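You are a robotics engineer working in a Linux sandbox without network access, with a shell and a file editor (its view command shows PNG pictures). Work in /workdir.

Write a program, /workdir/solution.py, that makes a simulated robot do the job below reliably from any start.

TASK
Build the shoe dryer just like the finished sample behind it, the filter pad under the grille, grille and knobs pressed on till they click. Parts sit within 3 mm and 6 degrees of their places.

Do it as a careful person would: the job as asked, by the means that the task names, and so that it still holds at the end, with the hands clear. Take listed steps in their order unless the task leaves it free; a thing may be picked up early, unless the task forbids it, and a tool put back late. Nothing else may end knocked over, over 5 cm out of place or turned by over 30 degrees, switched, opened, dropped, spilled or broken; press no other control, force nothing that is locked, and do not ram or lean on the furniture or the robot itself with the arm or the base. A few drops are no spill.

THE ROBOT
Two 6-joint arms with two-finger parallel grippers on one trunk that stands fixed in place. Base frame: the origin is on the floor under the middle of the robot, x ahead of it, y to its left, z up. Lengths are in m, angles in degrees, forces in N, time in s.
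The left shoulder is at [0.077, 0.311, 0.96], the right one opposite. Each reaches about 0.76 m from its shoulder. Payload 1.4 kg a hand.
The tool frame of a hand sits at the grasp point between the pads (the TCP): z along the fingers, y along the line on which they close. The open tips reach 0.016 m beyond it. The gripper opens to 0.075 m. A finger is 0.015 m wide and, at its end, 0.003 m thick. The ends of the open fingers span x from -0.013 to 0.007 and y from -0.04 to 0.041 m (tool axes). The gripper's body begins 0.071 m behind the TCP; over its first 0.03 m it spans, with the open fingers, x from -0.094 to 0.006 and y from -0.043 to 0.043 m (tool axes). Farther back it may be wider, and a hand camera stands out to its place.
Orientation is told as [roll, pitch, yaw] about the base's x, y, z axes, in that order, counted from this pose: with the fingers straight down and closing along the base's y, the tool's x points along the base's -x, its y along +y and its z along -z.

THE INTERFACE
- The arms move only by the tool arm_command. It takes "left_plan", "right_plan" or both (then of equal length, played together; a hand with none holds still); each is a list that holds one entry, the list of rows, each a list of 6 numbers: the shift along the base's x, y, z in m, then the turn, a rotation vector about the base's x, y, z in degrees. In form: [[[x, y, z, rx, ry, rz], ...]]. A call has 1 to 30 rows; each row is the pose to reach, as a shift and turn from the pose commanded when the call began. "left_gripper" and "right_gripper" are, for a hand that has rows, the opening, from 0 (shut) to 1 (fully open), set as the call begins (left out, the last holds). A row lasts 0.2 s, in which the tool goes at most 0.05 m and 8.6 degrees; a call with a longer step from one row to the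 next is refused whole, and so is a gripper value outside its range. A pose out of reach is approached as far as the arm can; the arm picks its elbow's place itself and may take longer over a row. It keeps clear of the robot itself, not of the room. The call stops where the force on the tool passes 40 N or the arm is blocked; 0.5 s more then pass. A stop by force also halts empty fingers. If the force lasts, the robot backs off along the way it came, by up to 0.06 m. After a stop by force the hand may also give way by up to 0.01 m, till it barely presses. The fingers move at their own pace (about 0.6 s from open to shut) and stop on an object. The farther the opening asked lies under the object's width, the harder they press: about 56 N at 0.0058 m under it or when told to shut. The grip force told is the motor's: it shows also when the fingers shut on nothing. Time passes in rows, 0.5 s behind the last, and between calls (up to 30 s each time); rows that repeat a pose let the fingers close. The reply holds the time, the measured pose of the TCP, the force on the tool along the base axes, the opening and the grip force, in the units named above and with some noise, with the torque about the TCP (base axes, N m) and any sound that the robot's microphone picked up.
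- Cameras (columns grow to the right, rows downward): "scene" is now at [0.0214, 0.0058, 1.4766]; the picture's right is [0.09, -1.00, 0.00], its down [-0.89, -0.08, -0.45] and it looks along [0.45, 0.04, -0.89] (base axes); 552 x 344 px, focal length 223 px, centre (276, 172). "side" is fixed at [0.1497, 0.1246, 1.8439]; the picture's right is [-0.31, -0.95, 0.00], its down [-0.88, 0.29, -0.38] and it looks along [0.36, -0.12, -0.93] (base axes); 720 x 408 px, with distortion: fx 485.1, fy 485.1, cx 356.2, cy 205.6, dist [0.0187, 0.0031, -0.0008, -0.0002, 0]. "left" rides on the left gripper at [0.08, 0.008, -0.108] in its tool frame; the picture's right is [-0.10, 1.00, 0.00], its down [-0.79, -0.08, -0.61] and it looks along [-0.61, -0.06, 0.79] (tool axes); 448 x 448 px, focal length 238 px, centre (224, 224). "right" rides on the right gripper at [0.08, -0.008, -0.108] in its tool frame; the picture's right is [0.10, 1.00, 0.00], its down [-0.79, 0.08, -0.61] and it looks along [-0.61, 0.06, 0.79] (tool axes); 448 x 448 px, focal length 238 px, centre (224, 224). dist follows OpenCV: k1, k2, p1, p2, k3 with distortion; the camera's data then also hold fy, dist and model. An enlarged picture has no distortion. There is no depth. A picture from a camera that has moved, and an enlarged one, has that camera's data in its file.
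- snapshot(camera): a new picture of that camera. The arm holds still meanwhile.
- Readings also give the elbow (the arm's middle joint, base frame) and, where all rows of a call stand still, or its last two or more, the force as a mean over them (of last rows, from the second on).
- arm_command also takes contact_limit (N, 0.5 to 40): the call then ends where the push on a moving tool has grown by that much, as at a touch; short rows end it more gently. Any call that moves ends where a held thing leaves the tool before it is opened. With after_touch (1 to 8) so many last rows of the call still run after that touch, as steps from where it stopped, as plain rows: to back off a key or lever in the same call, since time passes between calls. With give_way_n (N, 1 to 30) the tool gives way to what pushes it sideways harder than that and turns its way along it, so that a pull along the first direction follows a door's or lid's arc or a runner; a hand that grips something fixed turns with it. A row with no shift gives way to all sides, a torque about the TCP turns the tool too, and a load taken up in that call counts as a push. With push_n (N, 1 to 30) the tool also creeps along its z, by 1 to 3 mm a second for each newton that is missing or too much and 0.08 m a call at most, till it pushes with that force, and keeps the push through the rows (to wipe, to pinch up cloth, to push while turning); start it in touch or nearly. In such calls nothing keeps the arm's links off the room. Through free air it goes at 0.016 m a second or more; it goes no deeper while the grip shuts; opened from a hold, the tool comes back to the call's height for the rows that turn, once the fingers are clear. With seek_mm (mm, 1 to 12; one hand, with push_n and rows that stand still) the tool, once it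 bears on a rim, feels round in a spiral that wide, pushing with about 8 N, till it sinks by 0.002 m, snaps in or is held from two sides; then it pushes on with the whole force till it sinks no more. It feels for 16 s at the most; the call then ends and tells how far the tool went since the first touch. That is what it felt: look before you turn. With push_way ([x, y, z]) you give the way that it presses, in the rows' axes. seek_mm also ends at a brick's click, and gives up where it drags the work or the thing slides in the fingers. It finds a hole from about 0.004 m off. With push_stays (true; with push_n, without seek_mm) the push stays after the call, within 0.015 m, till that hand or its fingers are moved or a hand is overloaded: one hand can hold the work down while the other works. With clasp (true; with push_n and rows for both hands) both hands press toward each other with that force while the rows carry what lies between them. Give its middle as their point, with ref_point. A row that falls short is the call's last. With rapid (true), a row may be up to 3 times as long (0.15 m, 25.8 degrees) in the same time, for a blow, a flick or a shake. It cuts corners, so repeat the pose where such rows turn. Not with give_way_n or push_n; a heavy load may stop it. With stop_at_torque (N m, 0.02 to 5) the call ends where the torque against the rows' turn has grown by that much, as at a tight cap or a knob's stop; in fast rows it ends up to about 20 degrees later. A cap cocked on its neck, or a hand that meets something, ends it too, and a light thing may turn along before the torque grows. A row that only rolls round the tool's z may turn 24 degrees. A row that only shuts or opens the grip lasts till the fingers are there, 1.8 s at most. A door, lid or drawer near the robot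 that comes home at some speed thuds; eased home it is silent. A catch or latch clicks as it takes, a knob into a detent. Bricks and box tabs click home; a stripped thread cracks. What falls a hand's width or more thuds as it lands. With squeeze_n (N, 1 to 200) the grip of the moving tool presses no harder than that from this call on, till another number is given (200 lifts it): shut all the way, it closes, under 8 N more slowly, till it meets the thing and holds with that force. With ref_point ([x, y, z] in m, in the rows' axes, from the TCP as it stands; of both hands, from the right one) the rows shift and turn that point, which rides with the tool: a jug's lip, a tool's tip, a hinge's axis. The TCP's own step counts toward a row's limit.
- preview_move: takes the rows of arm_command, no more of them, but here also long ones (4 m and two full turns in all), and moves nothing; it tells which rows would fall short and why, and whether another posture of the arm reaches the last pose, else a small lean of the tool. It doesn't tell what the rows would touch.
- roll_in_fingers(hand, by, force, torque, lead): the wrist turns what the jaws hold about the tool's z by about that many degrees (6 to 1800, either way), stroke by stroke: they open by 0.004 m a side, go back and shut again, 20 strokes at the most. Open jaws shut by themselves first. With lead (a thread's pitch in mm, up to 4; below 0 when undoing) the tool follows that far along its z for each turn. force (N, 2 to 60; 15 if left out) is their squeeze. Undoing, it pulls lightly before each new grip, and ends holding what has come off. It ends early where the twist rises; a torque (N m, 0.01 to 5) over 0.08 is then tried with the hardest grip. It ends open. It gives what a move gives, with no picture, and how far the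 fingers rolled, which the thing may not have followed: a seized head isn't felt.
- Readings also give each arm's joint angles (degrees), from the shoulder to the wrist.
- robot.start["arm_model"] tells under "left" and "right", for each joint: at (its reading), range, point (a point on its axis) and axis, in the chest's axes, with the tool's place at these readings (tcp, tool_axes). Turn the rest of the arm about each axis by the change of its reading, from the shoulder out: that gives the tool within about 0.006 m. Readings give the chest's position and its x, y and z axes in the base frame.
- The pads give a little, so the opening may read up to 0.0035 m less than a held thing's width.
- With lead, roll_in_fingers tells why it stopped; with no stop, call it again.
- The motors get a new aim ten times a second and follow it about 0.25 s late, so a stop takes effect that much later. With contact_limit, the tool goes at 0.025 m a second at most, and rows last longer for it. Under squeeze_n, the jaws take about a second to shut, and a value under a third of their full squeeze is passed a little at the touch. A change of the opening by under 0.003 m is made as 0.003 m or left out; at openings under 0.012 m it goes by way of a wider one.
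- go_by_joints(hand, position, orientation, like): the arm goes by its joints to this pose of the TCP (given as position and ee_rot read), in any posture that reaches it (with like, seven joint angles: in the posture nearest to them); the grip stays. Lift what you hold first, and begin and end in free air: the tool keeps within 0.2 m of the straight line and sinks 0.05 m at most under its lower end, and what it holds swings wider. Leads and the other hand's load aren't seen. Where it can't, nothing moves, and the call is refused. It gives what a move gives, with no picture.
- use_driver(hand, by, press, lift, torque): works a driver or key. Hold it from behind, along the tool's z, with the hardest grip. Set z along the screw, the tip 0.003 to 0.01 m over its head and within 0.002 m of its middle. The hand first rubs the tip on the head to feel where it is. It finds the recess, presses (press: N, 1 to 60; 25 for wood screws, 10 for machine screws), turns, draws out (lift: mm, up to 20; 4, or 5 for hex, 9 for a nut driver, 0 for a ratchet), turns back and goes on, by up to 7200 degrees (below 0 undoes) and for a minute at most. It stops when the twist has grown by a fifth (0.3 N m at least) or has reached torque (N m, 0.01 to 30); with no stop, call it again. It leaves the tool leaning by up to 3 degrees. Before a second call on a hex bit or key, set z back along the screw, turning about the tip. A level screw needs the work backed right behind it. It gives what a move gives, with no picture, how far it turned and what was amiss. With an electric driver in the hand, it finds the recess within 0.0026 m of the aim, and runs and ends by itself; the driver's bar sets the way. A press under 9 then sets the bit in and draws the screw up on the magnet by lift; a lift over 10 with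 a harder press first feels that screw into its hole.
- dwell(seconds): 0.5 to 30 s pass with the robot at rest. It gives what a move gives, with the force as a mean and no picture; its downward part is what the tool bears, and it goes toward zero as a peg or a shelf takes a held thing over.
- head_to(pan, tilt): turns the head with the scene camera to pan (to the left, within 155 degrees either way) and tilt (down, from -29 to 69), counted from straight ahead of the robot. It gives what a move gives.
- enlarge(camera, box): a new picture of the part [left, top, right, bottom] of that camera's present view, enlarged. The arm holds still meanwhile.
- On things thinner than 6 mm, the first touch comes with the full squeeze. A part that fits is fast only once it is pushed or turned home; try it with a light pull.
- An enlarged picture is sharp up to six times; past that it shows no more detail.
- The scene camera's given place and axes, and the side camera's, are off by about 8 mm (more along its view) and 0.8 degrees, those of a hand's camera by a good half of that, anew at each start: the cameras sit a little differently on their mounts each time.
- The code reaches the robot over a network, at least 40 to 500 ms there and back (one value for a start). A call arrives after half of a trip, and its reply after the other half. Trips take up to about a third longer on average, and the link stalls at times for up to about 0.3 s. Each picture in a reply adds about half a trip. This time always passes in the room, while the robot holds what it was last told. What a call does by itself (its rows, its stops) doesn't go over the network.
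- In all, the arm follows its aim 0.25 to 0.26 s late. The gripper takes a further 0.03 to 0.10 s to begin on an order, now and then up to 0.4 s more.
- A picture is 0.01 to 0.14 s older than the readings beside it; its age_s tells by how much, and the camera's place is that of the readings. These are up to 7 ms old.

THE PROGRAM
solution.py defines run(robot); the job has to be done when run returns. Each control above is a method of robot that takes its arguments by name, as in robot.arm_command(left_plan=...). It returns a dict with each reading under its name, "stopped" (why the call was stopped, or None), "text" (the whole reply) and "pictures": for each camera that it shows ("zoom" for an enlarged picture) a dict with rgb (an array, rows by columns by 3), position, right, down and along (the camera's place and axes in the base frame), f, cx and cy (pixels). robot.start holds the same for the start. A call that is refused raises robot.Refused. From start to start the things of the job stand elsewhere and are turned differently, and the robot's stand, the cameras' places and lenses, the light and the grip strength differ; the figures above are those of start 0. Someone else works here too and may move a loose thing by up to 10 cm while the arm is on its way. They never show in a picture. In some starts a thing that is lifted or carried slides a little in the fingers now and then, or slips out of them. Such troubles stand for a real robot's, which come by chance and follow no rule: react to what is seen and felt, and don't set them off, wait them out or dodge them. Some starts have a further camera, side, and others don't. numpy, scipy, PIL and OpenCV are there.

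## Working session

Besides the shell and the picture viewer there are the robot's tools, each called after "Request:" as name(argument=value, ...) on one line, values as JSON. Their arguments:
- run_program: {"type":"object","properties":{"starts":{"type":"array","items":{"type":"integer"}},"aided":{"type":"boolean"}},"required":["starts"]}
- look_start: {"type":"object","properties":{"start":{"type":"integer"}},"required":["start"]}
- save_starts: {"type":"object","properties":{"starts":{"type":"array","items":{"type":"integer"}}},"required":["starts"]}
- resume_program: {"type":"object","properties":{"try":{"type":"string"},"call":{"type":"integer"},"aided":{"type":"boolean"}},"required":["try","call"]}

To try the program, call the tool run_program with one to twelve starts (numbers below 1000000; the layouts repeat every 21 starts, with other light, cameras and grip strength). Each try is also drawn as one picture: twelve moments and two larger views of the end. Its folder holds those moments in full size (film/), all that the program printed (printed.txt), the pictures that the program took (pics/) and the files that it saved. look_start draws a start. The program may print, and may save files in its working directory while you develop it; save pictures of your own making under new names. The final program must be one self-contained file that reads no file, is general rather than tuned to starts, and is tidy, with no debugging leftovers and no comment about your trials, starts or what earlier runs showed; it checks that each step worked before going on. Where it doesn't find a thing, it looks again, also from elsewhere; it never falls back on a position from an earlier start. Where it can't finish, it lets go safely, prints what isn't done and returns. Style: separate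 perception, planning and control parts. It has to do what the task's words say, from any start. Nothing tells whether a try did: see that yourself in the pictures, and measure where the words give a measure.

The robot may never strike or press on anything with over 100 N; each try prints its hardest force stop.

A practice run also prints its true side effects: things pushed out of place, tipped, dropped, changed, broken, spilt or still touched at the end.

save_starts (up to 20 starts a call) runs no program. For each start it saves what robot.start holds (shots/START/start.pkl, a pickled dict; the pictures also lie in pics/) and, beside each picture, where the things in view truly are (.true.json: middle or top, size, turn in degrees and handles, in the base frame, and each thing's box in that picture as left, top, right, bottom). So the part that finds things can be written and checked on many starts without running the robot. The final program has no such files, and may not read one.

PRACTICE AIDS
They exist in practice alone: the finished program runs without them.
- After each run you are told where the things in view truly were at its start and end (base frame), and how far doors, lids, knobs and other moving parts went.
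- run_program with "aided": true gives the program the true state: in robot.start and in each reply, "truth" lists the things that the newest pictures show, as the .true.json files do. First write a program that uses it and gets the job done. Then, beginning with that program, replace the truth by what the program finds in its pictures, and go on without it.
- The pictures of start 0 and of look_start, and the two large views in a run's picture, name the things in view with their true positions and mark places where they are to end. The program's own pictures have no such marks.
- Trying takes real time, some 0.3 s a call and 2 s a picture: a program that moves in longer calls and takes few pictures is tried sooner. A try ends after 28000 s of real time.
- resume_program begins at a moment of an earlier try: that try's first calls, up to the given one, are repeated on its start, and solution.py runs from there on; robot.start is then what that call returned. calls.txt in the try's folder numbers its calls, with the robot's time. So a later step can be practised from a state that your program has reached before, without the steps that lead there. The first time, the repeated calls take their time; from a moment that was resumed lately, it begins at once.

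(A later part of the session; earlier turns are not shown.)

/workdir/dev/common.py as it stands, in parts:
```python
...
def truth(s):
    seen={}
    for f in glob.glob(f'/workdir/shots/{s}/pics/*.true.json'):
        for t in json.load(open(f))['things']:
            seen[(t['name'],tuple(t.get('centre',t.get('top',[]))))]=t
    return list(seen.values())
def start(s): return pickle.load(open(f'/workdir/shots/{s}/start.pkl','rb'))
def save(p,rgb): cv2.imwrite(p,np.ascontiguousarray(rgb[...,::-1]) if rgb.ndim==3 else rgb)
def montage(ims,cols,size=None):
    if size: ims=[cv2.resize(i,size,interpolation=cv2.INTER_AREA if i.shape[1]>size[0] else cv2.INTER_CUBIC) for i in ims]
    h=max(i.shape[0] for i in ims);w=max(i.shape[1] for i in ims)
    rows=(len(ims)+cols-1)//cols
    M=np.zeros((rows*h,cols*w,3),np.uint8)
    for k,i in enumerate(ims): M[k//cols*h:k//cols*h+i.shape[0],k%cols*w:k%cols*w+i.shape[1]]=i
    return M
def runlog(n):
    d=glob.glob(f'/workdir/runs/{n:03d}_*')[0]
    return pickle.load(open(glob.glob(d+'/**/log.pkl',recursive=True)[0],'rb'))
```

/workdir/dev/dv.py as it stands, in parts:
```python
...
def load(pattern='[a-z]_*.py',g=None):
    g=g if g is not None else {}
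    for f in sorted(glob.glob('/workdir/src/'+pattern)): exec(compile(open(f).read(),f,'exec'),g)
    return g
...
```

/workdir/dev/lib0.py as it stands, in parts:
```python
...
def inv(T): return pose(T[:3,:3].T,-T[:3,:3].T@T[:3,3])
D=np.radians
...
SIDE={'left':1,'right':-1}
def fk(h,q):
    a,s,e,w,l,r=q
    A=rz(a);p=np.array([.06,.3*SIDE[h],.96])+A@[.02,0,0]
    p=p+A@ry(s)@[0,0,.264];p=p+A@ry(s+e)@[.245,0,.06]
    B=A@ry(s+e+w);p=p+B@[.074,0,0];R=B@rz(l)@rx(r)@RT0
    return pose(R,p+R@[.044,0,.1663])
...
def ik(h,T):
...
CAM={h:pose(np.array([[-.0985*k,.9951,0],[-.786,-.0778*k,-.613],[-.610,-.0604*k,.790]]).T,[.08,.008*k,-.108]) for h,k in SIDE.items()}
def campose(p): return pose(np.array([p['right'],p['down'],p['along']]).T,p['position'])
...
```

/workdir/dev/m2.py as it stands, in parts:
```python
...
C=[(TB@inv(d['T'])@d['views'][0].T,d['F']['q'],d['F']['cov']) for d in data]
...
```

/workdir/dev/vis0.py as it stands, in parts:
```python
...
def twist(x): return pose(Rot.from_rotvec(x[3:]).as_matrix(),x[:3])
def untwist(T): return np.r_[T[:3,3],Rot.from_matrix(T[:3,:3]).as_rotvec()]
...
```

```bash
cd /workdir; cat dev/lib0.py dev/common.py dev/dv.py dev/t1.py; cat dev/e5.py
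```

```text
import numpy as np, time, pickle, cv2
from scipy.spatial.transform import Rotation as Rot
np.set_printoptions(precision=4,suppress=True,linewidth=160)
def rx(a): c,s=np.cos(a),np.sin(a); return np.array([[1,0,0],[0,c,-s],[0,s,c]])
def ry(a): c,s=np.cos(a),np.sin(a); return np.array([[c,0,s],[0,1,0],[-s,0,c]])
def rz(a): c,s=np.cos(a),np.sin(a); return np.array([[c,-s,0],[s,c,0],[0,0,1]])
def pose(R=np.eye(3),p=(0,0,0)):
    T=np.eye(4);T[:3,:3]=R;T[:3,3]=p;return T
def inv(T): return pose(T[:3,:3].T,-T[:3,:3].T@T[:3,3])
D=np.radians
R0=np.diag([-1.,1,-1]);RT0=np.array([[0,0,1],[0,1,0],[-1.,0,0]])
SIDE={'left':1,'right':-1}
def fk(h,q):
    a,s,e,w,l,r=q
    A=rz(a);p=np.array([.06,.3*SIDE[h],.96])+A@[.02,0,0]
    p=p+A@ry(s)@[0,0,.264];p=p+A@ry(s+e)@[.245,0,.06]
    B=A@ry(s+e+w);p=p+B@[.074,0,0];R=B@rz(l)@rx(r)@RT0
    return pose(R,p+R@[.044,0,.1663])
def qread(h,j):
    j=D(j);k=SIDE[h];return np.array([-k*j[0],j[1],j[3]-np.pi/2,j[4],k*(j[5]-np.pi/2),-k*j[6]])
def ik(h,T):
    R=T[:3,:3];W=T[:3,3]-R@[.044,0,.1663]-[.06,.3*SIDE[h],.96]
    a=np.arctan2(W[1],W[0]);M=rz(a).T@R@RT0.T
    l=np.arcsin(np.clip(M[1,0],-1,1));p=np.arctan2(-M[2,0],M[0,0]);r=np.arctan2(-M[1,2],M[1,1])
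    if p<-np.pi/2:p+=2*np.pi
    u=np.hypot(W[0],W[1])-.02-.074*np.cos(p);v=W[2]+.074*np.sin(p)
    L1,L2=.264,np.hypot(.245,.06);d=np.hypot(u,v)
    c=(d*d-L1*L1-L2*L2)/(2*L1*L2)
    b=np.arccos(np.clip(c,-1,1));s=np.arctan2(u,v)-np.arctan2(L2*np.sin(b),L1+L2*np.cos(b))
    e=b-np.arctan2(.245,.06)
    return np.array([a,s,e,p-s-e,l,r]),L1+L2-d
def tool(p,heading=0,tilt=0,roll=0):
    return pose(rz(D(heading))@ry(-D(tilt))@R0@rz(D(roll)),p)
CAM={h:pose(np.array([[-.0985*k,.9951,0],[-.786,-.0778*k,-.613],[-.610,-.0604*k,.790]]).T,[.08,.008*k,-.108]) for h,k in SIDE.items()}
def campose(p): return pose(np.array([p['right'],p['down'],p['along']]).T,p['position'])
class Dev:
    def __init__(s,robot):
        s.r=robot;s.last=robot.start;s.cmd={h:s.T(h) for h in SIDE};s.n=0;s.pics={};s.log=[]
        s.pics.update(robot.start.get('pictures',{}))
    def T(s,h): return pose(Rot.from_euler('xyz',s.last[h+'_ee_rot'],degrees=True).as_matrix()@R0,s.last[h+'_position'])
    def q(s,h): return qread(h,s.last[h+'_joint angles'])
    def rows(s,h,Ts,grip=None,**k):
        for i in range(0,len(Ts),30):
            C=s.cmd[h];rows=[[*map(float,T[:3,3]-C[:3,3]),*map(float,Rot.from_matrix(T[:3,:3]@C[:3,:3].T).as_rotvec(degrees=True))] for T in Ts[i:i+30]]
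            a={h+'_plan':[rows]}
            if grip is not None:a[h+'_gripper']=grip
            s.last=s.r.arm_command(**a,**k);s.cmd[h]=Ts[i:i+30][-1]
            if s.last['stopped']: print('STOP',s.last['stopped']);s.cmd[h]=s.T(h);break
        return s.last
    def line(s,h,T,step=.03,ang=6,hold=0,**k):
        C=s.cmd[h];rv=Rot.from_matrix(T[:3,:3]@C[:3,:3].T).as_rotvec()
        n=int(max(1,np.ceil(np.linalg.norm(T[:3,3]-C[:3,3])/step),np.ceil(np.linalg.norm(rv)/D(ang))))
        return s.rows(h,[pose(Rot.from_rotvec(rv*i/n).as_matrix()@C[:3,:3],C[:3,3]+(T[:3,3]-C[:3,3])*i/n) for i in range(1,n+1)]+[T]*hold,**k)
    def jmove(s,h,T,**k):
        q0=ik(h,s.cmd[h])[0];q1,m=ik(h,T)
        if m<0 or abs(q1[3])>D(88) or abs(q1[5])>D(118): print('unreachable',m,np.degrees(q1))
        for n in range(1,200):
            Ts=[fk(h,q0+(q1-q0)*i/n) for i in range(n+1)]
            if all(np.linalg.norm(a[:3,3]-b[:3,3])<.04 and Rot.from_matrix(a[:3,:3]@b[:3,:3].T).magnitude()<D(7.5) for a,b in zip(Ts,Ts[1:])):break
        return s.rows(h,Ts[1:]+Ts[-1:],**k)
    def keep(s,tag,p,r):
        s.log.append(dict(tag=tag,pic={k:p[k] for k in p},read={k:v for k,v in s.last.items() if k not in('pictures','text','truth')},cmd=dict(s.cmd),truth=r.get('truth')))
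    def snap(s,cam,tag=''):
        r=s.r.snapshot(camera=cam);p=r['pictures'][cam];s.pics[cam]=p;s.keep(tag+':'+cam,p,r);return p
    def zoom(s,cam,P,k,tag=''):
        p=s.pics[cam];T=s.T(cam)@CAM[cam] if cam in SIDE else campose(p)
        c=inv(T)@np.r_[P,1];u=p['f']*c[0]/c[2]+p['cx'];v=p['f']*c[1]/c[2]+p['cy']
        H,W=p['rgb'].shape[:2];w,h=W/k/2,H/k/2
        u=np.clip(u,w,W-w);v=np.clip(v,h,H-h)
        r=s.r.enlarge(camera=cam,box=[float(u-w),float(v-h),float(u+w),float(v+h)]);z=r['pictures']['zoom'];s.keep(tag+':'+cam+':z',z,r);return z
    def dump(s): pickle.dump(s.log,open('log.pkl','wb'))
import json,glob,pickle,numpy as np,cv2
def truth(s):
    seen={}
    for f in glob.glob(f'/workdir/shots/{s}/pics/*.true.json'):
        for t in json.load(open(f))['things']:
            seen[(t['name'],tuple(t.get('centre',t.get('top',[]))))]=t
    return list(seen.values())
def start(s): return pickle.load(open(f'/workdir/shots/{s}/start.pkl','rb'))
def save(p,rgb): cv2.imwrite(p,np.ascontiguousarray(rgb[...,::-1]) if rgb.ndim==3 else rgb)
def montage(ims,cols,size=None):
    if size: ims=[cv2.resize(i,size,interpolation=cv2.INTER_AREA if i.shape[1]>size[0] else cv2.INTER_CUBIC) for i in ims]
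    h=max(i.shape[0] for i in ims);w=max(i.shape[1] for i in ims)
    rows=(len(ims)+cols-1)//cols
    M=np.zeros((rows*h,cols*w,3),np.uint8)
    for k,i in enumerate(ims): M[k//cols*h:k//cols*h+i.shape[0],k%cols*w:k%cols*w+i.shape[1]]=i
    return M
def runlog(n):
    d=glob.glob(f'/workdir/runs/{n:03d}_*')[0]
    return pickle.load(open(glob.glob(d+'/**/log.pkl',recursive=True)[0],'rb'))
import sys,glob,pickle,json
from common import *
def load(pattern='[a-z]_*.py',g=None):
    g=g if g is not None else {}
    for f in sorted(glob.glob('/workdir/src/'+pattern)): exec(compile(open(f).read(),f,'exec'),g)
    return g
load(g=globals())
np.set_printoptions(precision=2,suppress=True,linewidth=170)
def draw(v,items,k=1,col=(0,255,0),im=None):
    im=cv2.resize(v.rgb,None,fx=k,fy=k,interpolation=cv2.INTER_CUBIC) if im is None else im
    for sh,T,*o in items:
        for p in edge_points(sh,T,v,o[0] if o else (),gap=3.5,most=4000).pixels: cv2.circle(im,tuple(((p+.5)*k*16-8).astype(int)),10,col,-1,cv2.LINE_AA,4)
    return im
from dv import *
VV=pickle.load(open('views7.pkl','rb'))
S={'shoe':(shoe_shape(),shift(.549,-.191,.74)@rot(2,82*DEG)@shift(0,.0105,0)),'mitten':(mitten_shape(),shift(.472,-.196,.74)@rot(2,73*DEG)),'short':(duct_shape(94),shift(.558,-.366,.74)@rot(2,82*DEG)),'long':(duct_shape(134),shift(.343,-.328,.74)@rot(2,-67*DEG)),
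'cedar':(block_shape(16,28,45,1.6),shift(.61,-.271,.74)@rot(2,17*DEG)),'pad':(block_shape(60,32,18,2.2),shift(.395,-.033,.74)@rot(2,-42*DEG)),'grille':(Shape([cuboid(72,44,0,12)],dark=[(rect(58,30,12),UP)]),shift(.384,.065,.74)@rot(2,-172*DEG)),'timer':(Shape([cylinder(13.8,0,18)]),shift(.339,-.163,.74))}
import time
for k,(sh,T) in S.items():
    t=time.time();print(k,len(sh.ends),[len(p) for p in sh.planes])
    for p,C in VV[k]:
        v=View(p,C);F=fit_shape(sh,T,spread(5,1),[v],reaches=(20,14,10,6,4,3,2,1.5));e=difference(T,F.T);r=unit(T[:3,3]-C[:3,3])
        print('   ',round(F.quality,2),e/spread(1,1),'along',round(e[:3]@r*1000,1))
    print(time.time()-t)
def run(robot):
    d=Dev(robot);h='right';B=np.array([.52,-.02,.79])
    T=tool([.53,-.04,.90],heading=0,tilt=30);d.jmove(h,tool([.45,-.1,.97],heading=0,tilt=30));d.jmove(h,T);q0=ik(h,T)[0]
    for j in range(6):
        st=D([.15,.25,.25,.4,.4,.5][j])
        for k in (4,3,2,1,0,-1,-2,-3,-2,-1,0,1,2,3):
            q=q0.copy();q[j]+=k*st;d.rows(h,[fk(h,q)]);d.zoom(h,B,1.5,f'j{j}')
    rng=np.random.default_rng(0)
    for mode in('dither','loop'):
        for n in range(8):
            G=T.copy();G[:3,3]+=rng.uniform(-.006,.006,3);qg=ik(h,G)[0]
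            if mode=='dither':
                amp=D([.45,.7,.7,.8,.8,.8]);d.rows(h,[fk(h,qg+amp*a*(-1)**i) for i,a in enumerate((1.3,1.15,1,.85,.7,.55,.4,.25,0))])
                print(mode,((d.T(h)-G)[:3,3]*1000).round(1),np.degrees(d.q(h)-qg).round(1))
            else:
                C=G.copy();es=[]
                for i in range(5):
                    d.rows(h,[C]);e=(G-d.T(h))[:3,3];es.append(np.linalg.norm(e*1000).round(1));C=C.copy();C[:3,3]+=e*.8
                print(mode,es)
            d.zoom(h,B,1.5,mode)
    d.dump()
```

View /workdir/start0/pics/000_scene.png

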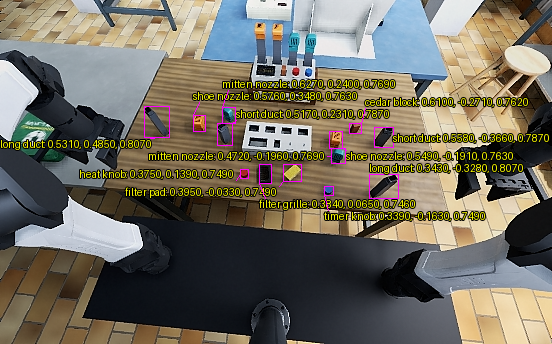

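```bash
cd /workdir/dev; python -c "
from common import *
for t in truth(0): print(t)
s=start(0); print(s.keys())
"; cat m4.py | head -60; cat ../runs/009_start0/printed.txt | tail -30
```

```text
{'name': 'long duct', 'centre': [0.531, 0.485, 0.807], 'size': [0.032, 0.024, 0.134], 'yaw': 52.0, 'tilt': 0, 'foot_top_z': [0.74, 0.874], 'box': [243, 238, 275, 308]}
{'name': 'long duct', 'centre': [0.343, -0.328, 0.807], 'size': [0.032, 0.024, 0.134], 'yaw': -67.0, 'tilt': 0, 'foot_top_z': [0.74, 0.874]}
{'name': 'short duct', 'centre': [0.517, 0.231, 0.787], 'size': [0.032, 0.024, 0.094], 'yaw': -39.0, 'tilt': 0, 'foot_top_z': [0.74, 0.834]}
{'name': 'short duct', 'centre': [0.558, -0.366, 0.787], 'size': [0.032, 0.024, 0.094], 'yaw': 82.0, 'tilt': 0, 'foot_top_z': [0.74, 0.834]}
{'name': 'shoe nozzle', 'centre': [0.549, -0.191, 0.763], 'size': [0.034, 0.047, 0.046], 'yaw': 82.0, 'tilt': 0, 'foot_top_z': [0.74, 0.786]}
{'name': 'shoe nozzle', 'centre': [0.576, 0.348, 0.763], 'size': [0.034, 0.047, 0.046], 'yaw': 89.0, 'tilt': 0, 'foot_top_z': [0.74, 0.786], 'box': [182, 261, 203, 292]}
{'name': 'mitten nozzle', 'centre': [0.627, 0.24, 0.769], 'size': [0.042, 0.026, 0.058], 'yaw': 59.0, 'tilt': 0, 'foot_top_z': [0.74, 0.798]}
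{'name': 'mitten nozzle', 'centre': [0.472, -0.196, 0.769], 'size': [0.042, 0.026, 0.058], 'yaw': 73.0, 'tilt': 0, 'foot_top_z': [0.74, 0.798]}
{'name': 'filter pad', 'centre': [0.395, -0.033, 0.749], 'size': [0.06, 0.032, 0.018], 'yaw': -42.0, 'tilt': 0, 'foot_top_z': [0.74, 0.758]}
{'name': 'cedar block', 'centre': [0.61, -0.271, 0.762], 'size': [0.016, 0.028, 0.045], 'yaw': 17.0, 'tilt': 0, 'foot_top_z': [0.74, 0.785]}
{'name': 'filter grille', 'centre': [0.384, 0.065, 0.746], 'size': [0.072, 0.044, 0.012], 'yaw': -172.0, 'tilt': 0, 'foot_top_z': [0.74, 0.752], 'box': [0, 208, 36, 247]}
{'name': 'heat knob', 'centre': [0.375, 0.139, 0.749], 'size': [0.028, 0.028, 0.018], 'yaw': -58.0, 'tilt': 0, 'foot_top_z': [0.74, 0.758], 'box': [30, 209, 54, 228]}
{'name': 'timer knob', 'centre': [0.339, -0.163, 0.749], 'size': [0.028, 0.028, 0.018], 'yaw': -98.0, 'tilt': 0, 'foot_top_z': [0.74, 0.758]}
dict_keys(['stopped', 'text', 't', 'left_position', 'left_ee_rot', 'left_ft_force', 'left_ft_torque', 'left_grip_width', 'left_grip_force', 'left_joint angles', 'left_elbow', 'right_position', 'right_ee_rot', 'right_ft_force', 'right_ft_torque', 'right_grip_width', 'right_grip_force', 'right_joint angles', 'right_elbow', 'chest position', 'chest axes', 'head pan, tilt', 'pictures', 'arm_model'])
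from common import *
from vis0 import *
from scipy.optimize import least_squares
def kincal(h='right'):
    L=runlog(6);C=pickle.load(open('cams6b.pkl','rb'))
    I=[i for i in (range(26) if h=='right' else range(26,52)) if C[i][1]>.7]
    def f(x,p): return fk(h,ik(h,campose(p)@inv(CAM[h]))[0]+D(x[:6]))@CAM[h]@twist(x[6:]*[1e-3,1e-3,1e-3,D(.1),D(.1),D(.1)])
    r=least_squares(lambda x:np.r_[np.ravel([untwist(CAM[h]@inv(f(x,L[i]['pic']))@C[i][0]@inv(CAM[h]))*[1e3,1e3,1e3,286,286,286] for i in I]),x*.1],np.zeros(12),loss='cauchy')
    return lambda p:f(r.x,p)
def prism(prof,w,axis):
    P=np.array(prof,float);out=[]
    for s in(-w/2,w/2): out.append(np.c_[np.full(len(P),s),P] if axis==0 else np.c_[P[:,0],np.full(len(P),s),P[:,1]])
    return np.vstack(out)
def shoe(p):
    prof=[(p['y0'],p['z0']),(p['y1'],p['z0']),(p['y2'],p['z2']),(p['y3'],p['z3']),(p['y4'],p['z3']),(p['y0'],p['z5'])]
    marks=[(rect(p['vw'],p['vd'],p['vz'],0,p['v0']+i*p['vs']),[0,0,1]) for i in range(5)]
    return Shape([box(p['cw'],p['cd'],0,p['ch'])],marks,[rounded(prism(prof,p['w'],0),p['r'])])
def mitten(p):
    half=[(p['x0'],p['z0']),(p['x1'],p['z1']),(p['x2'],p['z2']),(p['x3'],p['z3'])]
    prof=half+[(-x,z) for x,z in half];marks=[]
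    for s in(-1,1):
        for i in range(4):
            R=rect(p['vw'],p['vh'],s*p['vy'],(i-1.5)*p['vs'],p['vz'])[:,[0,2,1]];marks.append((R,[0,s,0]))
    return Shape([box(p['cw'],p['cd'],0,p['ch'])],marks,[rounded(prism(prof,p['w'],1),p['r'])])
def duct(p,H):
    body=np.vstack([rect(p['w']-2*p['c'],p['d']-2*p['c'],0),box(p['w'],p['d'],p['ch'],H-p['sh'])])
    return Shape([body,box(p['sw'],p['sd'],H-p['sh'],H)],[(rect(p['iw'],p['id'],H),[0,0,1])])
PS=dict(y0=8,z0=18,y1=-8,y2=-29,z2=36,z3=41,y4=2,z5=37,w=24,r=5,vw=20,vd=2.4,vz=46,v0=-26,vs=5.5,cw=33,cd=25,ch=14)
PM=dict(x0=11,z0=18,x1=16,z1=34,x2=14,z2=48,x3=7,z3=53,w=14,r=5,vw=2.2,vh=20,vy=12,vs=5.5,vz=36,cw=33,cd=25,ch=14)
PD=dict(w=32,d=24,c=1,ch=2,sh=12,sw=27,sd=19,iw=23,id=15)
if __name__=='__main__':
    cam=kincal();L=runlog(7);V={}
    for l in L: V.setdefault(l['tag'].split(':')[0],[]).append(View(l['pic'],cam(l['pic'])))
    pickle.dump({k:[(dict(rgb=v.rgb,f=v.f,cx=v.c[0]+.5,cy=v.c[1]+.5),v.T) for v in vs] for k,vs in V.items()},open('views7.pkl','wb'))
    sh=shoe(PS);T=pose(rz(D(82)),[.549,-.191,.74])@pose(p=[0,.0105,0]);ims=[]
    for v in V['shoe'][1:5]: ims.append(draw(v,[(sh,T)],1))
    sh=mitten(PM);T=pose(rz(D(73)),[.472,-.196,.74])
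    for v in [V['mitten'][i] for i in(0,3,4,7)]: ims.append(draw(v,[(sh,T)],1))
    save('/workdir/v/a.png',montage(ims,4))
dither [0.6 1.  0.3] [ 0.1  0.2 -0.5  0.2 -0.1  0.1]
dither [ 0.4  0.2 -1.4] [ 0.   0.3 -0.1 -0.  -0.1  0. ]
dither [ 0.3 -0.3 -0.3] [-0.1  0.1 -0.2  0.2  0.   0. ]
dither [ 0.1 -0.1 -1.5] [-0.   0.2 -0.1  0.1  0.1  0. ]
dither [ 0.   0.6 -0.3] [ 0.  -0.   0.1 -0.3 -0.1 -0.1]
dither [ 0.7  0.6 -1.7] [ 0.1  0.3 -0.1 -0.2 -0.2  0.1]
dither [ 0.5  0.4 -0.8] [ 0.1  0.4 -0.6  0.3 -0.2  0. ]
dither [ 0.   0.9 -0.2] [ 0.2  0.1 -0.2  0.  -0.2  0. ]
loop [np.float64(2.4), np.float64(2.4), np.float64(2.1), np.float64(1.3), np.float64(0.9)]
loop [np.float64(1.4), np.float64(1.7), np.float64(1.6), np.float64(0.7), np.float64(0.6)]
loop [np.float64(5.7), np.float64(0.6), np.float64(1.3), np.float64(1.1), np.float64(0.4)]
loop [np.float64(2.7), np.float64(2.3), np.float64(1.4), np.float64(0.5), np.float64(2.0)]
loop [np.float64(4.6), np.float64(3.1), np.float64(3.6), np.float64(2.1), np.float64(3.4)]
loop [np.float64(3.9), np.float64(2.8), np.float64(0.3), np.float64(0.3), np.float64(0.3)]
loop [np.float64(1.8), np.float64(1.2), np.float64(1.1), np.float64(1.0), np.float64(0.9)]
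loop [np.float64(2.0), np.float64(2.4), np.float64(0.4), np.float64(0.3), np.float64(0.3)]
```

```bash
cd /workdir/dev; cat vis0.py; cat layouts.py; ls ../v
```

```text
from lib0 import *
from scipy.spatial import ConvexHull
MM=1e-3
def twist(x): return pose(Rot.from_rotvec(x[3:]).as_matrix(),x[:3])
def untwist(T): return np.r_[T[:3,3],Rot.from_matrix(T[:3,:3]).as_rotvec()]
def apply(T,P): return P@T[:3,:3].T+T[:3,3]
def rect(w,d,z,u=0,v=0): return np.array([[u-w/2,v-d/2,z],[u+w/2,v-d/2,z],[u+w/2,v+d/2,z],[u-w/2,v+d/2,z]],float)
def box(w,d,z0,z1,u=0,v=0): return np.vstack([rect(w,d,z0,u,v),rect(w,d,z1,u,v)])
def ring(r,z,u=0,v=0,n=24):
    a=np.arange(n)*2*np.pi/n;return np.c_[u+r*np.cos(a),v+r*np.sin(a),np.full(n,z)]
def rounded(P,r,n=60):
    i=np.arange(n)+.5;z=1-2*i/n;a=i*np.pi*(3-5**.5);S=np.c_[np.sqrt(1-z*z)*np.cos(a),np.sqrt(1-z*z)*np.sin(a),z]
    S=np.vstack([S,np.eye(3),-np.eye(3)])
    return (P[:,None]+r*S).reshape(-1,3)
class Shape:
    def __init__(s,solids=(),marks=(),smooth=(),hidden=()):
        V=[];E=[];N=[];K=[];s.planes=[];s.solids=[];n=0
        for P,sharp in [(P,True) for P in solids]+[(P,False) for P in smooth]:
            P=P*MM;h=ConvexHull(P);eq=h.equations
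            s.planes.append(eq[np.unique(eq.round(4),axis=0,return_index=True)[1]]);s.solids.append(P[h.vertices])
            for f,(tri,nb) in enumerate(zip(h.simplices,h.neighbors)):
                for k,g in enumerate(nb):
                    c=eq[f,:3]@eq[g,:3]
                    if g>f and c<.99999:
                        E.append(np.delete(tri,k)+n);N.append([eq[f,:3],eq[g,:3]]);K.append(sharp and c<.8)
            V.append(P);n+=len(P)
        n0=len(E)
        for P,nrm in marks:
            P=P*MM;m=len(P);nrm=np.array(nrm,float)
            if np.cross(P[1]-P[0],P[2]-P[1])@nrm<0:P=P[::-1]
            for k in range(m if m>2 else 1):
                E.append([n+k,n+(k+1)%m]);N.append([nrm,nrm] if nrm.ndim==1 else [nrm[k],nrm[k]]);K.append(True)
            V.append(P);n+=m
        s.V=np.vstack(V);s.E=np.array(E);s.N=np.array(N);s.sharp=np.array(K);s.mark=np.arange(len(E))>=n0
class View:
    def __init__(s,p,T=None):
        s.rgb=p['rgb'];s.T=campose(p) if T is None else T;s.f=p['f'];s.c=np.array([p['cx'],p['cy']])-.5
        s.size=np.array(s.rgb.shape[1::-1]);s.im=cv2.GaussianBlur(s.rgb.astype('f4'),(0,0),.8)
    def proj(s,Pc): return Pc[:,:2]/np.maximum(Pc[:,2:],1e-3)*s.f+s.c
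def blocked(P,eye,planes,skip=.0006):
    d=eye-P;L=np.linalg.norm(d,axis=1);out=np.zeros(len(P),bool)
    for eq in planes:
        a=P@eq[:,:3].T+eq[:,3]+5e-5;b=(d/L[:,None])@eq[:,:3].T
        with np.errstate(all='ignore'): t=-a/b
        t0=np.where(b<0,t,-9).max(1);t1=np.where(b>=0,t,9).min(1)
        out|=(np.maximum(t0,skip)<np.minimum(t1,L))
    return out
def samples(sh,T,v,occ=(),gap=5,nmax=700):
    M=inv(v.T)@T;eye=inv(M)[:3,3];A,B=sh.V[sh.E[:,0]],sh.V[sh.E[:,1]]
    fc=np.einsum('ekj,ej->ek',sh.N,eye-A)>0
    sil=fc[:,0]!=fc[:,1];e=np.flatnonzero(sil|(fc[:,0]&sh.sharp))
    Ac,Bc=apply(M,A[e]),apply(M,B[e]);L=np.linalg.norm(v.proj(Ac)-v.proj(Bc),axis=1)*(np.minimum(Ac[:,2],Bc[:,2])>.01)
    L=np.minimum(L,3000);cum=np.r_[0,np.cumsum(L)];x=np.arange(gap/2,cum[-1],gap);k=np.searchsorted(cum,x)-1;t=(x-cum[k])/L[k];e=e[k]
    P=A[e]+t[:,None]*(B[e]-A[e]);uv=v.proj(apply(M,P));ok=((uv>4)&(uv<v.size-5)).all(1)
    e,t,P=e[ok],t[ok],P[ok]
    st=max(1,len(e)//nmax);e,t,P=e[::st],t[::st],P[::st]
    ok=~blocked(P,eye,sh.planes)
    for o,To in occ:
        X=inv(To)@T;ok&=~blocked(apply(X,P),apply(X,eye),o.planes)
    e,t,P=e[ok],t[ok],P[ok];uv=v.proj(apply(M,P));d=B[e]-A[e];d/=np.linalg.norm(d,axis=1)[:,None]
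    tg=v.proj(apply(M,P+d*1e-4))-uv;tg/=np.linalg.norm(tg,axis=1)[:,None]+1e-12
    return dict(e=e,t=t,P=P,uv=uv,n=np.c_[tg[:,1],-tg[:,0]],sil=sil[e],mark=sh.mark[e])
def search(v,S,rad):
    uv,n=S['uv'],S['n'];R=int(np.ceil(rad*2))+2;o=np.arange(-R,R+1)*1.;tg=np.c_[-n[:,1],n[:,0]];pr=0
    for w in(-1.5,0,1.5):
        g=(uv+w*tg)[:,None]+o[None,:,None]*n[:,None]
        pr=pr+cv2.remap(v.im,g[...,0].astype('f4'),g[...,1].astype('f4'),cv2.INTER_LINEAR,borderMode=cv2.BORDER_REPLICATE)/3
    G=np.linalg.norm(pr[:,2:]-pr[:,:-2],axis=2)/(np.linalg.norm(pr[:,2:]+pr[:,:-2],axis=2)/2+60)**.5*14;o=o[1:-1]
    G=np.where(S['mark'][:,None]&((pr[:,2:]-pr[:,:-2]).sum(2)>0),0,G)
    pk=np.zeros_like(G);pk[:,1:-1]=G[:,1:-1]*((G[:,1:-1]>=G[:,2:])&(G[:,1:-1]>G[:,:-2]))
    k=np.argmax(np.sqrt(np.maximum(pk-5,0))*np.exp(-.5*(o/rad)**2),1).clip(1,len(o)-2);i=np.arange(len(k))
    a,b,c=G[i,k-1],G[i,k],G[i,k+1];off=o[k]+np.clip(.5*(a-c)/np.minimum(a-2*b+c,-1e-6),-.5,.5)
    return off,np.clip((pk[i,k]-5)/25,0,1)
def jac(v,T,P,n):
    M=inv(v.T)@T;C=apply(M,P);z=C[:,2:]
    g=np.c_[n,-(n*C[:,:2]/z).sum(1)]*v.f/z@M[:3,:3]
    return np.c_[g,np.cross(P,g)]
def fit(sh,T0,views,sig,occ=(),rads=(10,7,5,3,2,1.5,1.5),T=None):
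    T=T0 if T is None else T;W=np.diag(1/np.array(sig)**2)
    for rad in rads:
        obs=[]
        for v in views:
            S=samples(sh,T,v,occ)
            if len(S['P'])<3:continue
            off,w=search(v,S,rad);obs.append((v,S,S['uv']+off[:,None]*S['n'],w))
        for it in range(4):
            H=W.copy();b=-W@untwist(inv(T0)@T);good=tot=0;rs=[]
            for v,S,tgt,w in obs:
                r=((tgt-v.proj(apply(inv(v.T)@T,S['P'])))*S['n']).sum(1);J=jac(v,T,S['P'],S['n'])
                ww=w/(1+(r/(rad*(.8 if it<2 else .45)))**2)**2/4
                H+=J.T@(J*ww[:,None]);b+=J.T@(ww*r);good+=(np.minimum(w*3,1)*(abs(r)<1.2)).sum();tot+=len(r);rs.append(r)
            T=T@twist(np.linalg.solve(H,b))
    return dict(T=T,cov=np.linalg.inv(H),q=good/max(tot,1),n=tot,obs=obs,rs=rs)
def coarse(sh,T,v,R=50,occ=(),blur=3):
    S=samples(sh,T,v,occ,gap=7,nmax=200)
    if not hasattr(v,'og'):
        gx,gy=cv2.Sobel(v.im,-1,1,0)/8,cv2.Sobel(v.im,-1,0,1)/8;a,b,c=(gx*gx).sum(2),(gx*gy).sum(2),(gy*gy).sum(2)
        m=np.sqrt(a+c);th=.5*np.arctan2(2*b,a-c);m=m/(m+12)
        v.og=[cv2.GaussianBlur(cv2.dilate(m*np.cos(th-k*np.pi/8)**8,np.ones((2*blur+1,)*2)),(0,0),blur*.7) for k in range(8)]
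    og=[np.pad(g,R,constant_values=.15) for g in v.og];acc=np.zeros((2*R+1,)*2,'f4')
    for (x,y),n in zip(S['uv'].round().astype(int),S['n']): acc+=og[int(np.round(np.arctan2(n[1],n[0])*8/np.pi))%8][y:y+2*R+1,x:x+2*R+1]
    y,x=np.unravel_index(acc.argmax(),acc.shape);m=S['uv'].mean(0)
    a=np.r_[(m-v.c)/v.f,1];b=np.r_[(m+[x-R,y-R]-v.c)/v.f,1]
    X=v.T@pose(Rot.align_vectors([b],[a])[0].as_matrix())@inv(v.T)
    return X@T,acc.max()/max(len(S['P']),1)
def draw(v,items,k=2):
    im=cv2.resize(v.rgb,None,fx=k,fy=k,interpolation=cv2.INTER_CUBIC)
    for sh,T,*o in items:
        for p in samples(sh,T,v,o[0] if o else (),gap=3,nmax=4000)['uv']: cv2.circle(im,tuple(((p+.5)*k*16-8).astype(int)),12,(0,255,0),-1,cv2.LINE_AA,4)
    return im
def calib(make,par,data,free=None,iters=4,rads=(3,2,1.5)):
    """data: list of dict(T,views,sig,occ); fits the shape's numbers and the poses."""
    free=free or list(par)
    for it in range(iters):
        sh=make(par);dV=[(make({**par,k:par[k]+.01}).V-sh.V)/.01 for k in free];H=np.eye(len(free))*.3;b=np.zeros(len(free));qs=[]
        for d in data:
            F=fit(sh,d.get('T0',d['T']),d['views'],d['sig'],d.get('occ',()),rads,T=d['T']);d['T']=T=F['T'];d['F']=F;qs.append(F['q'])
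            Js=[];ws=[];rs=[]
            for (v,S,tgt,w),r in zip(F['obs'],F['rs']):
                J=jac(v,T,S['P'],S['n']);e=sh.E[S['e']];t=S['t'][:,None]
                Js.append(np.c_[J,np.array([((x[e[:,0]]*(1-t)+x[e[:,1]]*t)*J[:,:3]).sum(1) for x in dV]).T]);ws.append(w/(1+(r/rads[-1])**2)**2);rs.append(r)
            if not Js or F['q']<.4: continue
            J,w,r=np.vstack(Js),np.concatenate(ws),np.concatenate(rs);A=J.T@(J*w[:,None]);g=J.T@(w*r)
            A[:6,:6]+=np.diag(4/np.array(d['sig'])**2);K=A[6:,:6]@np.linalg.inv(A[:6,:6])
            H+=A[6:,6:]-K@A[:6,6:];b+=g[6:]
        dp=np.linalg.solve(H,b)
        for k,x in zip(free,dp): par[k]=round(float(par[k]+x),2)
        print('q',np.round(np.mean(qs),3),np.round(np.min(qs),2),'max step',abs(dp).max().round(2))
    print(par);return par
from common import *
ims=[];sc=[]
col={'cedar block':(150,80,30),'filter grille':(0,0,0),'filter pad':(220,200,0),'heat knob':(255,0,0),'timer knob':(0,0,255),'long duct':(60,60,60),'short duct':(150,150,150),'mitten nozzle':(0,170,170),'shoe nozzle':(255,140,0),'dryer base':(0,160,0)}
for s in range(20):
    im=np.full((260,400,3),255,np.uint8)
    P=lambda x,y:(int(200-y*240),int(240-x*240))
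    T=truth(s)
    n=0
    for t in T:
        if t['name'] not in col: continue
        n+=1
        c=t['centre'];a=np.radians(t['yaw']);sx,sy=t['size'][:2]
        pts=[P(c[0]+np.cos(a)*u*sx/2-np.sin(a)*v*sy/2,c[1]+np.sin(a)*u*sx/2+np.cos(a)*v*sy/2) for u,v in((1,1),(1,-1),(-1,-1),(-1,1))]
        cv2.fillPoly(im,[np.array(pts)],col[t['name']])
        if t['tilt']: print(s,t)
    for y in(.3,-.3): cv2.circle(im,P(.06,y),4,(0,0,0),-1); cv2.circle(im,P(.06,y),int(.6*240),(200,200,200),1)
    cv2.putText(im,f'{s} n={n}',(5,15),0,.5,(0,0,0));cv2.rectangle(im,(0,0),(399,259),(0,0,0))
    ims.append(im)
    st=start(s); sc.append(st['pictures']['scene']['rgb']); print(s,list(st['pictures']),st['pictures']['scene']['rgb'].shape,st['pictures']['scene']['position'],st['pictures']['left']['rgb'].shape, st['pictures'].get('side',{}).get('position'))
save('/workdir/v/layouts.png',montage(ims,4))
save('/workdir/v/scenes.png',montage(sc[:12],3))
a.png
b.png
c.png
layouts.png
scenes.png
```

```bash
cd /workdir/dev; python -c "
from common import *
L=runlog(6); print(len(L)); 
save('/workdir/v/a.png',montage([L[i]['pic']['rgb'] for i in (0,3,8,12,20,30,36,44)],4))
VV=pickle.load(open('views7.pkl','rb'))
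save('/workdir/v/b.png',montage([VV[k][j][0]['rgb'] for k in VV for j in (1,)],4))
print(list(VV))
"; cat m3.py | head -40; cat e3.py
```

```text
52
['shoe', 'mitten', 'cedar', 'short', 'long', 'pad', 'grille', 'timer']
from common import *
from vis0 import *
from scipy.optimize import least_squares
L=runlog(6);C=pickle.load(open('cams6b.pkl','rb'))
def grav(q):
    a,s,e,w,l,r=q
    p1=ry(s)@[0,0,.264];p2=p1+ry(s+e)@[.245,0,.06];p3=p2+ry(s+e+w)@([.074,0,0]+rz(l)@[.06,0,0])
    t3=1.2*(p3-p2)[0];t2=t3+1.2*(p2-p1)[0]+1.0*.6*(p2-p1)[0];t1=t2+2.2*p1[0]+1.4*.5*p1[0]
    return np.array([t1,t2,t3,-np.cos(s+e+w-np.pi/2)*np.sin(l)*.07])*9.81
for h,idx in(('right',range(26)),('left',range(26,52))):
    I=[i for i in idx if C[i][1]>.7]
    Q=[ik(h,campose(L[i]['pic'])@inv(CAM[h]))[0] for i in I];Qc=[ik(h,L[i]['cmd'][h])[0] for i in I]
    for use in(('off','cam'),('off','cam','sag'),('off','cam','sag','gain'),('off','cam','sag','lag'),('off','cam','sag','gain','lag'),('off','cam','sag','gain','lag','root')):
        def res(x,prior=True):
            P={k:x[6*j:6*j+6] for j,k in enumerate(use)};z=np.zeros(6);out=[]
            for i,q,qc in zip(I,Q,Qc):
                g=np.r_[0,grav(q),0]
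                qq=q+D(P['off'])+D(P.get('sag',z))*g/5+D(P.get('gain',z))*(q-[0,.4,-.2,1,0,0])-D(P.get('lag',z))*np.tanh(np.degrees(qc-q)/.1)
                T=twist(P.get('root',z)*[1e-3,1e-3,1e-3,D(.3),D(.3),D(.3)])
                T=pose(p=[.06,.3*SIDE[h],.96])@T@pose(p=[-.06,-.3*SIDE[h],-.96])@fk(h,qq)
                T=T@CAM[h]@twist(P['cam']*[1e-3,1e-3,1e-3,D(.1),D(.1),D(.1)])@inv(CAM[h])
                out.append(untwist(inv(T)@C[i][0]@inv(CAM[h]))*[1e3,1e3,1e3,573/2,573/2,573/2])
            return np.r_[np.ravel(out),x*.1] if prior else np.array(out)
        r=least_squares(res,np.zeros(6*len(use)),loss='cauchy')
        R=res(r.x,False);print(h,use,'median abs res mm/deg',(np.median(abs(R),0)/[1,1,1,5,5,5]).round(2))
        if len(use) in(3,6): print(r.x.reshape(-1,6).round(2))
    print((R/[1,1,1,5,5,5]).round(1).T)
OFF={'right':D([.31,-.05,1.07,-1.13,.26,-2.6])}
def run(robot):
    d=Dev(robot);rng=np.random.default_rng(2);h='right'
    things={'shoe':([.549,-.191,.763],.09),'mitten':([.472,-.196,.769],.095),'cedar':([.61,-.271,.762],.085),'short':([.558,-.366,.787],.13),'long':([.343,-.328,.807],.17),'pad':([.395,-.033,.749],.1),'grille':([.384,.065,.746],.11),'timer':([.339,-.163,.749],.07)}
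    for name,(B,size) in things.items():
        B=np.array(B);cands=[]
        for n in range(6000):
            p=B+rng.uniform([-.25,-.25,0],[.15,.25,0]);p[2]=rng.uniform(.91,1.0);T=tool(p,rng.uniform(-150,150),rng.uniform(-15,55))
            q,m=ik(h,T)
            if m<.003 or abs(q[3])>D(85) or abs(q[5])>D(112) or abs(q[4])>D(80) or p[0]<.2 or q[2]>D(60):continue
            C=T@CAM[h];c=inv(C)@np.r_[B,1];u=c[:2]/c[2]
            if c[2]<.12 or c[2]>.33 or abs(u[0])>.55 or u[1]>-.25 or u[1]<-.62 or C[2,3]<.92 or C[0,3]<.17:continue
            w=C[:3,3]-B;cands.append((T,w/np.linalg.norm(w),c[2]))
        ch=[cands[0]]
        for n in range(8 if name in('shoe','mitten') else 3):
            ch.append(max(cands,key=lambda c:min(np.linalg.norm(c[1]-o[1]) for o in ch)))
        ch.sort(key=lambda c:ik(h,c[0])[0][5])
        for T,_,z in ch:
            d.jmove(h,T);d.zoom(h,B,float(np.clip(1.88*z/size/1.25,1,6)),name)
    d.dump()
```

View /workdir/v/a.png

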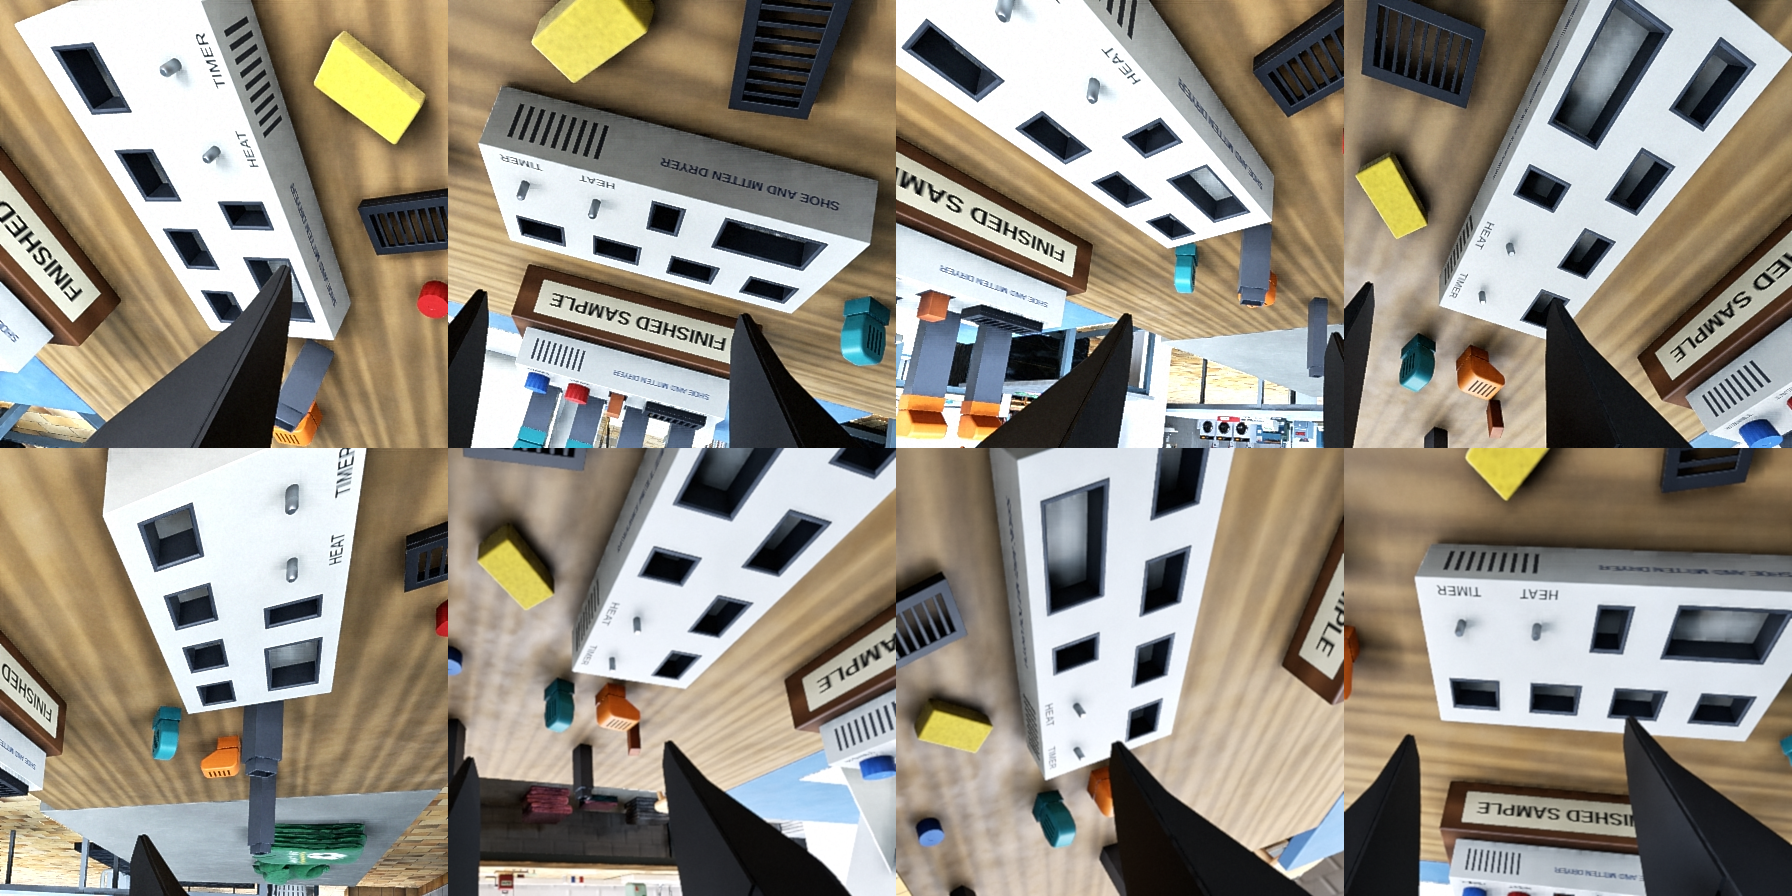

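View /workdir/v/b.png

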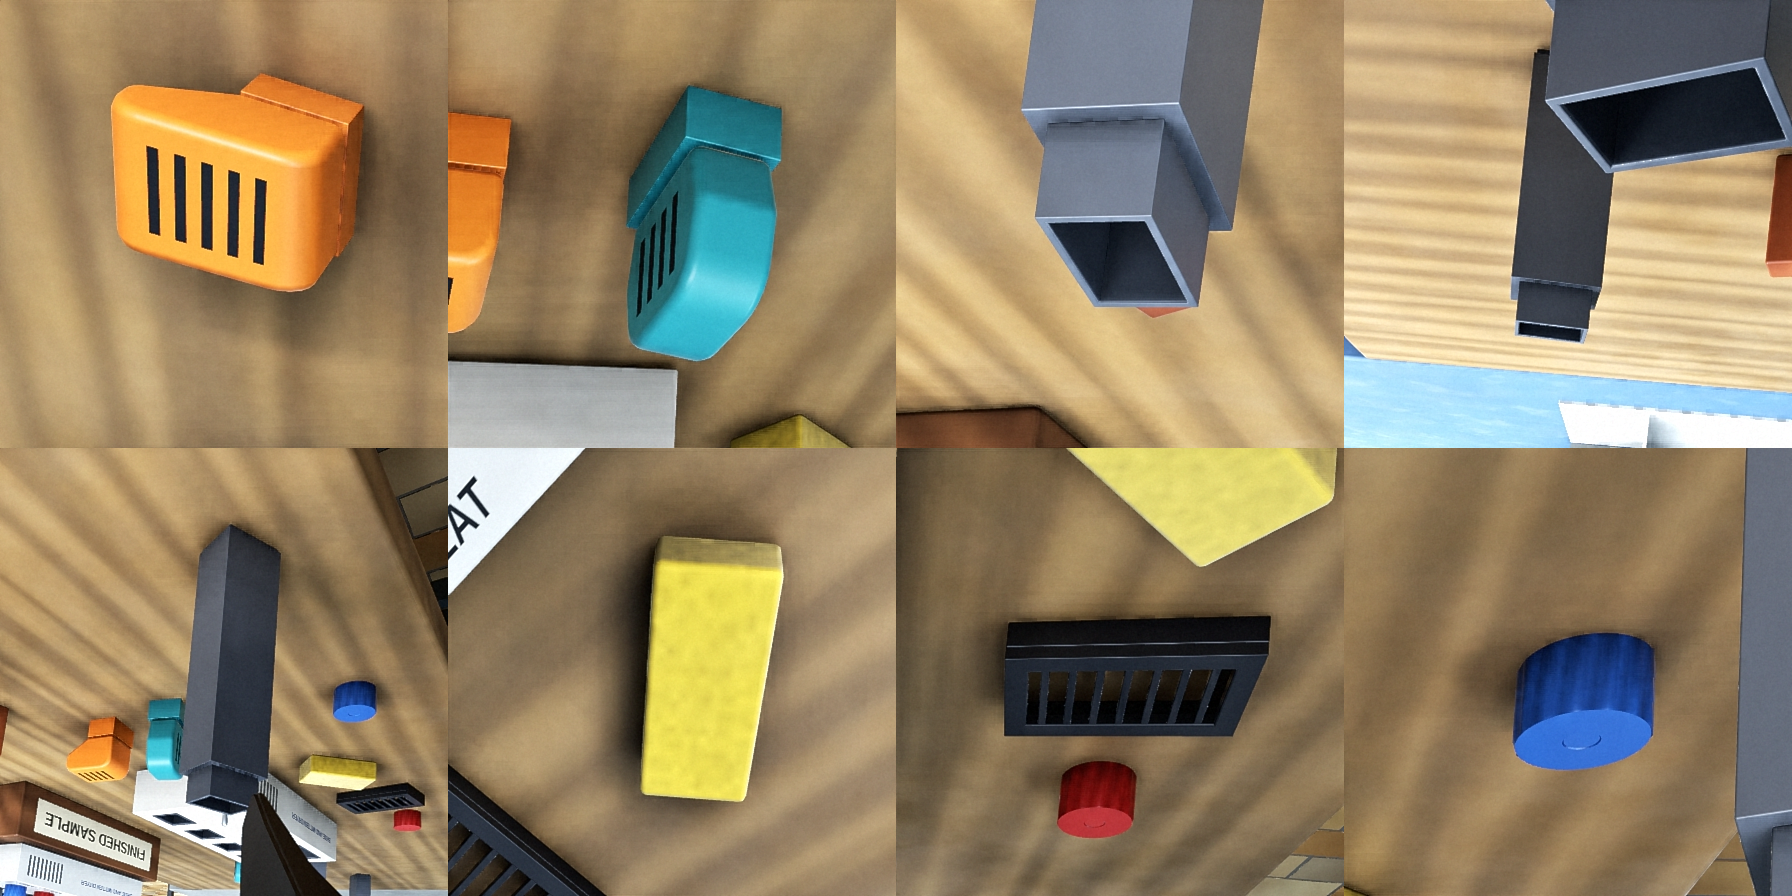

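```bash
cd /workdir/dev; cat > k1.py <<'E'
from common import *
from vis0 import *
from scipy.optimize import least_squares
L=runlog(6);C=pickle.load(open('cams6b.pkl','rb'))
for h in SIDE:
    I=[i for i in (range(26) if h=='right' else range(26,52)) if C[i][1]>.7]
    def f(x,p): return fk(h,ik(h,campose(p)@inv(CAM[h]))[0]+D(x[:6]))@CAM[h]@twist(x[6:]*[1e-3,1e-3,1e-3,D(.1),D(.1),D(.1)])
    r=least_squares(lambda x:np.r_[np.ravel([untwist(CAM[h]@inv(f(x,L[i]['pic']))@C[i][0]@inv(CAM[h]))*[1e3,1e3,1e3,286,286,286] for i in I]),x*.1],np.zeros(12),loss='cauchy')
    print(h,r.x.round(2).tolist())
E
python k1.py; cat m2.py | head -40; cat ../runs/009_start0/calls.txt | head -5; ls ../runs/009_start0 ../start0 ../start0/pics
```

```text
left [-0.71, -1.3, 1.75, -3.49, -0.73, 4.5, -6.3, 3.65, -3.29, 7.67, 2.17, 3.8]
right [0.31, 0.18, 0.3, -0.96, 0.26, -2.59, 1.97, -1.7, -2.94, -4.89, -2.54, -2.87]
from common import *
from vis0 import *
from m1 import base,par
from scipy.optimize import least_squares
par.update({'du': 62., 'vb': 30.35, 'sw': 38.38, 'sd': 30.3, 'uw': -70.2, 'vf': -31.48, 'ww': 66.96, 'wd': 38.99, 'uc': -0.01, 'cw': 22.57, 'cd': 34.74, 'zr': 0.36, 'pr': 2.82, 'ph': 11.77, 'vp': -31.49, 'u1': 48.25, 'u2': 98.28, 'W': 249.4, 'Dp': 123.53, 'H': 49.87})
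L=runlog(6);C=pickle.load(open('cams6.pkl','rb'));TB=pose(rz(-np.pi/2),[.52,.03,.79])
data=[dict(T=campose(l['pic'])@inv(c[0])@TB,views=[View(l['pic'])],sig=[.05]*3+[.2]*3) for l,c in zip(L,C)]
calib(base,par,data,[k for k in par if k!='du'],iters=5)
C=[(TB@inv(d['T'])@d['views'][0].T,d['F']['q'],d['F']['cov']) for d in data]
pickle.dump(C,open('cams6b.pkl','wb'))
for h,idx in(('right',range(26)),('left',range(26,52))):
    prev=None
    for i in idx:
        l=L[i];Tr=campose(l['pic']);q=ik(h,Tr@inv(CAM[h]))[0];qc=ik(h,l['cmd'][h])[0]
        if C[i][1]<.7: continue
        qt=ik(h,C[i][0]@inv(CAM[h]))[0]
        print(h[0],np.degrees(q).round(0),'dq',np.degrees(qt-q).round(1),'lag',np.degrees(qc-q).round(1),'tcp',(((C[i][0]@inv(CAM[h]))-Tr@inv(CAM[h]))[:3,3]*1000).round(1))
1 3.7 s arm_command
2 5.5 s arm_command
3 6.5 s arm_command
4 6.7 s enlarge
5 7.9 s arm_command
../runs/009_start0:
calls.txt
film
film.png
log.pkl
pics
printed.txt
solution.py

../start0:
pics

../start0/pics:
000_left.json
000_left.png
000_right.json
000_right.png
000_scene.json
000_scene.png
000_side.json
000_side.png
```

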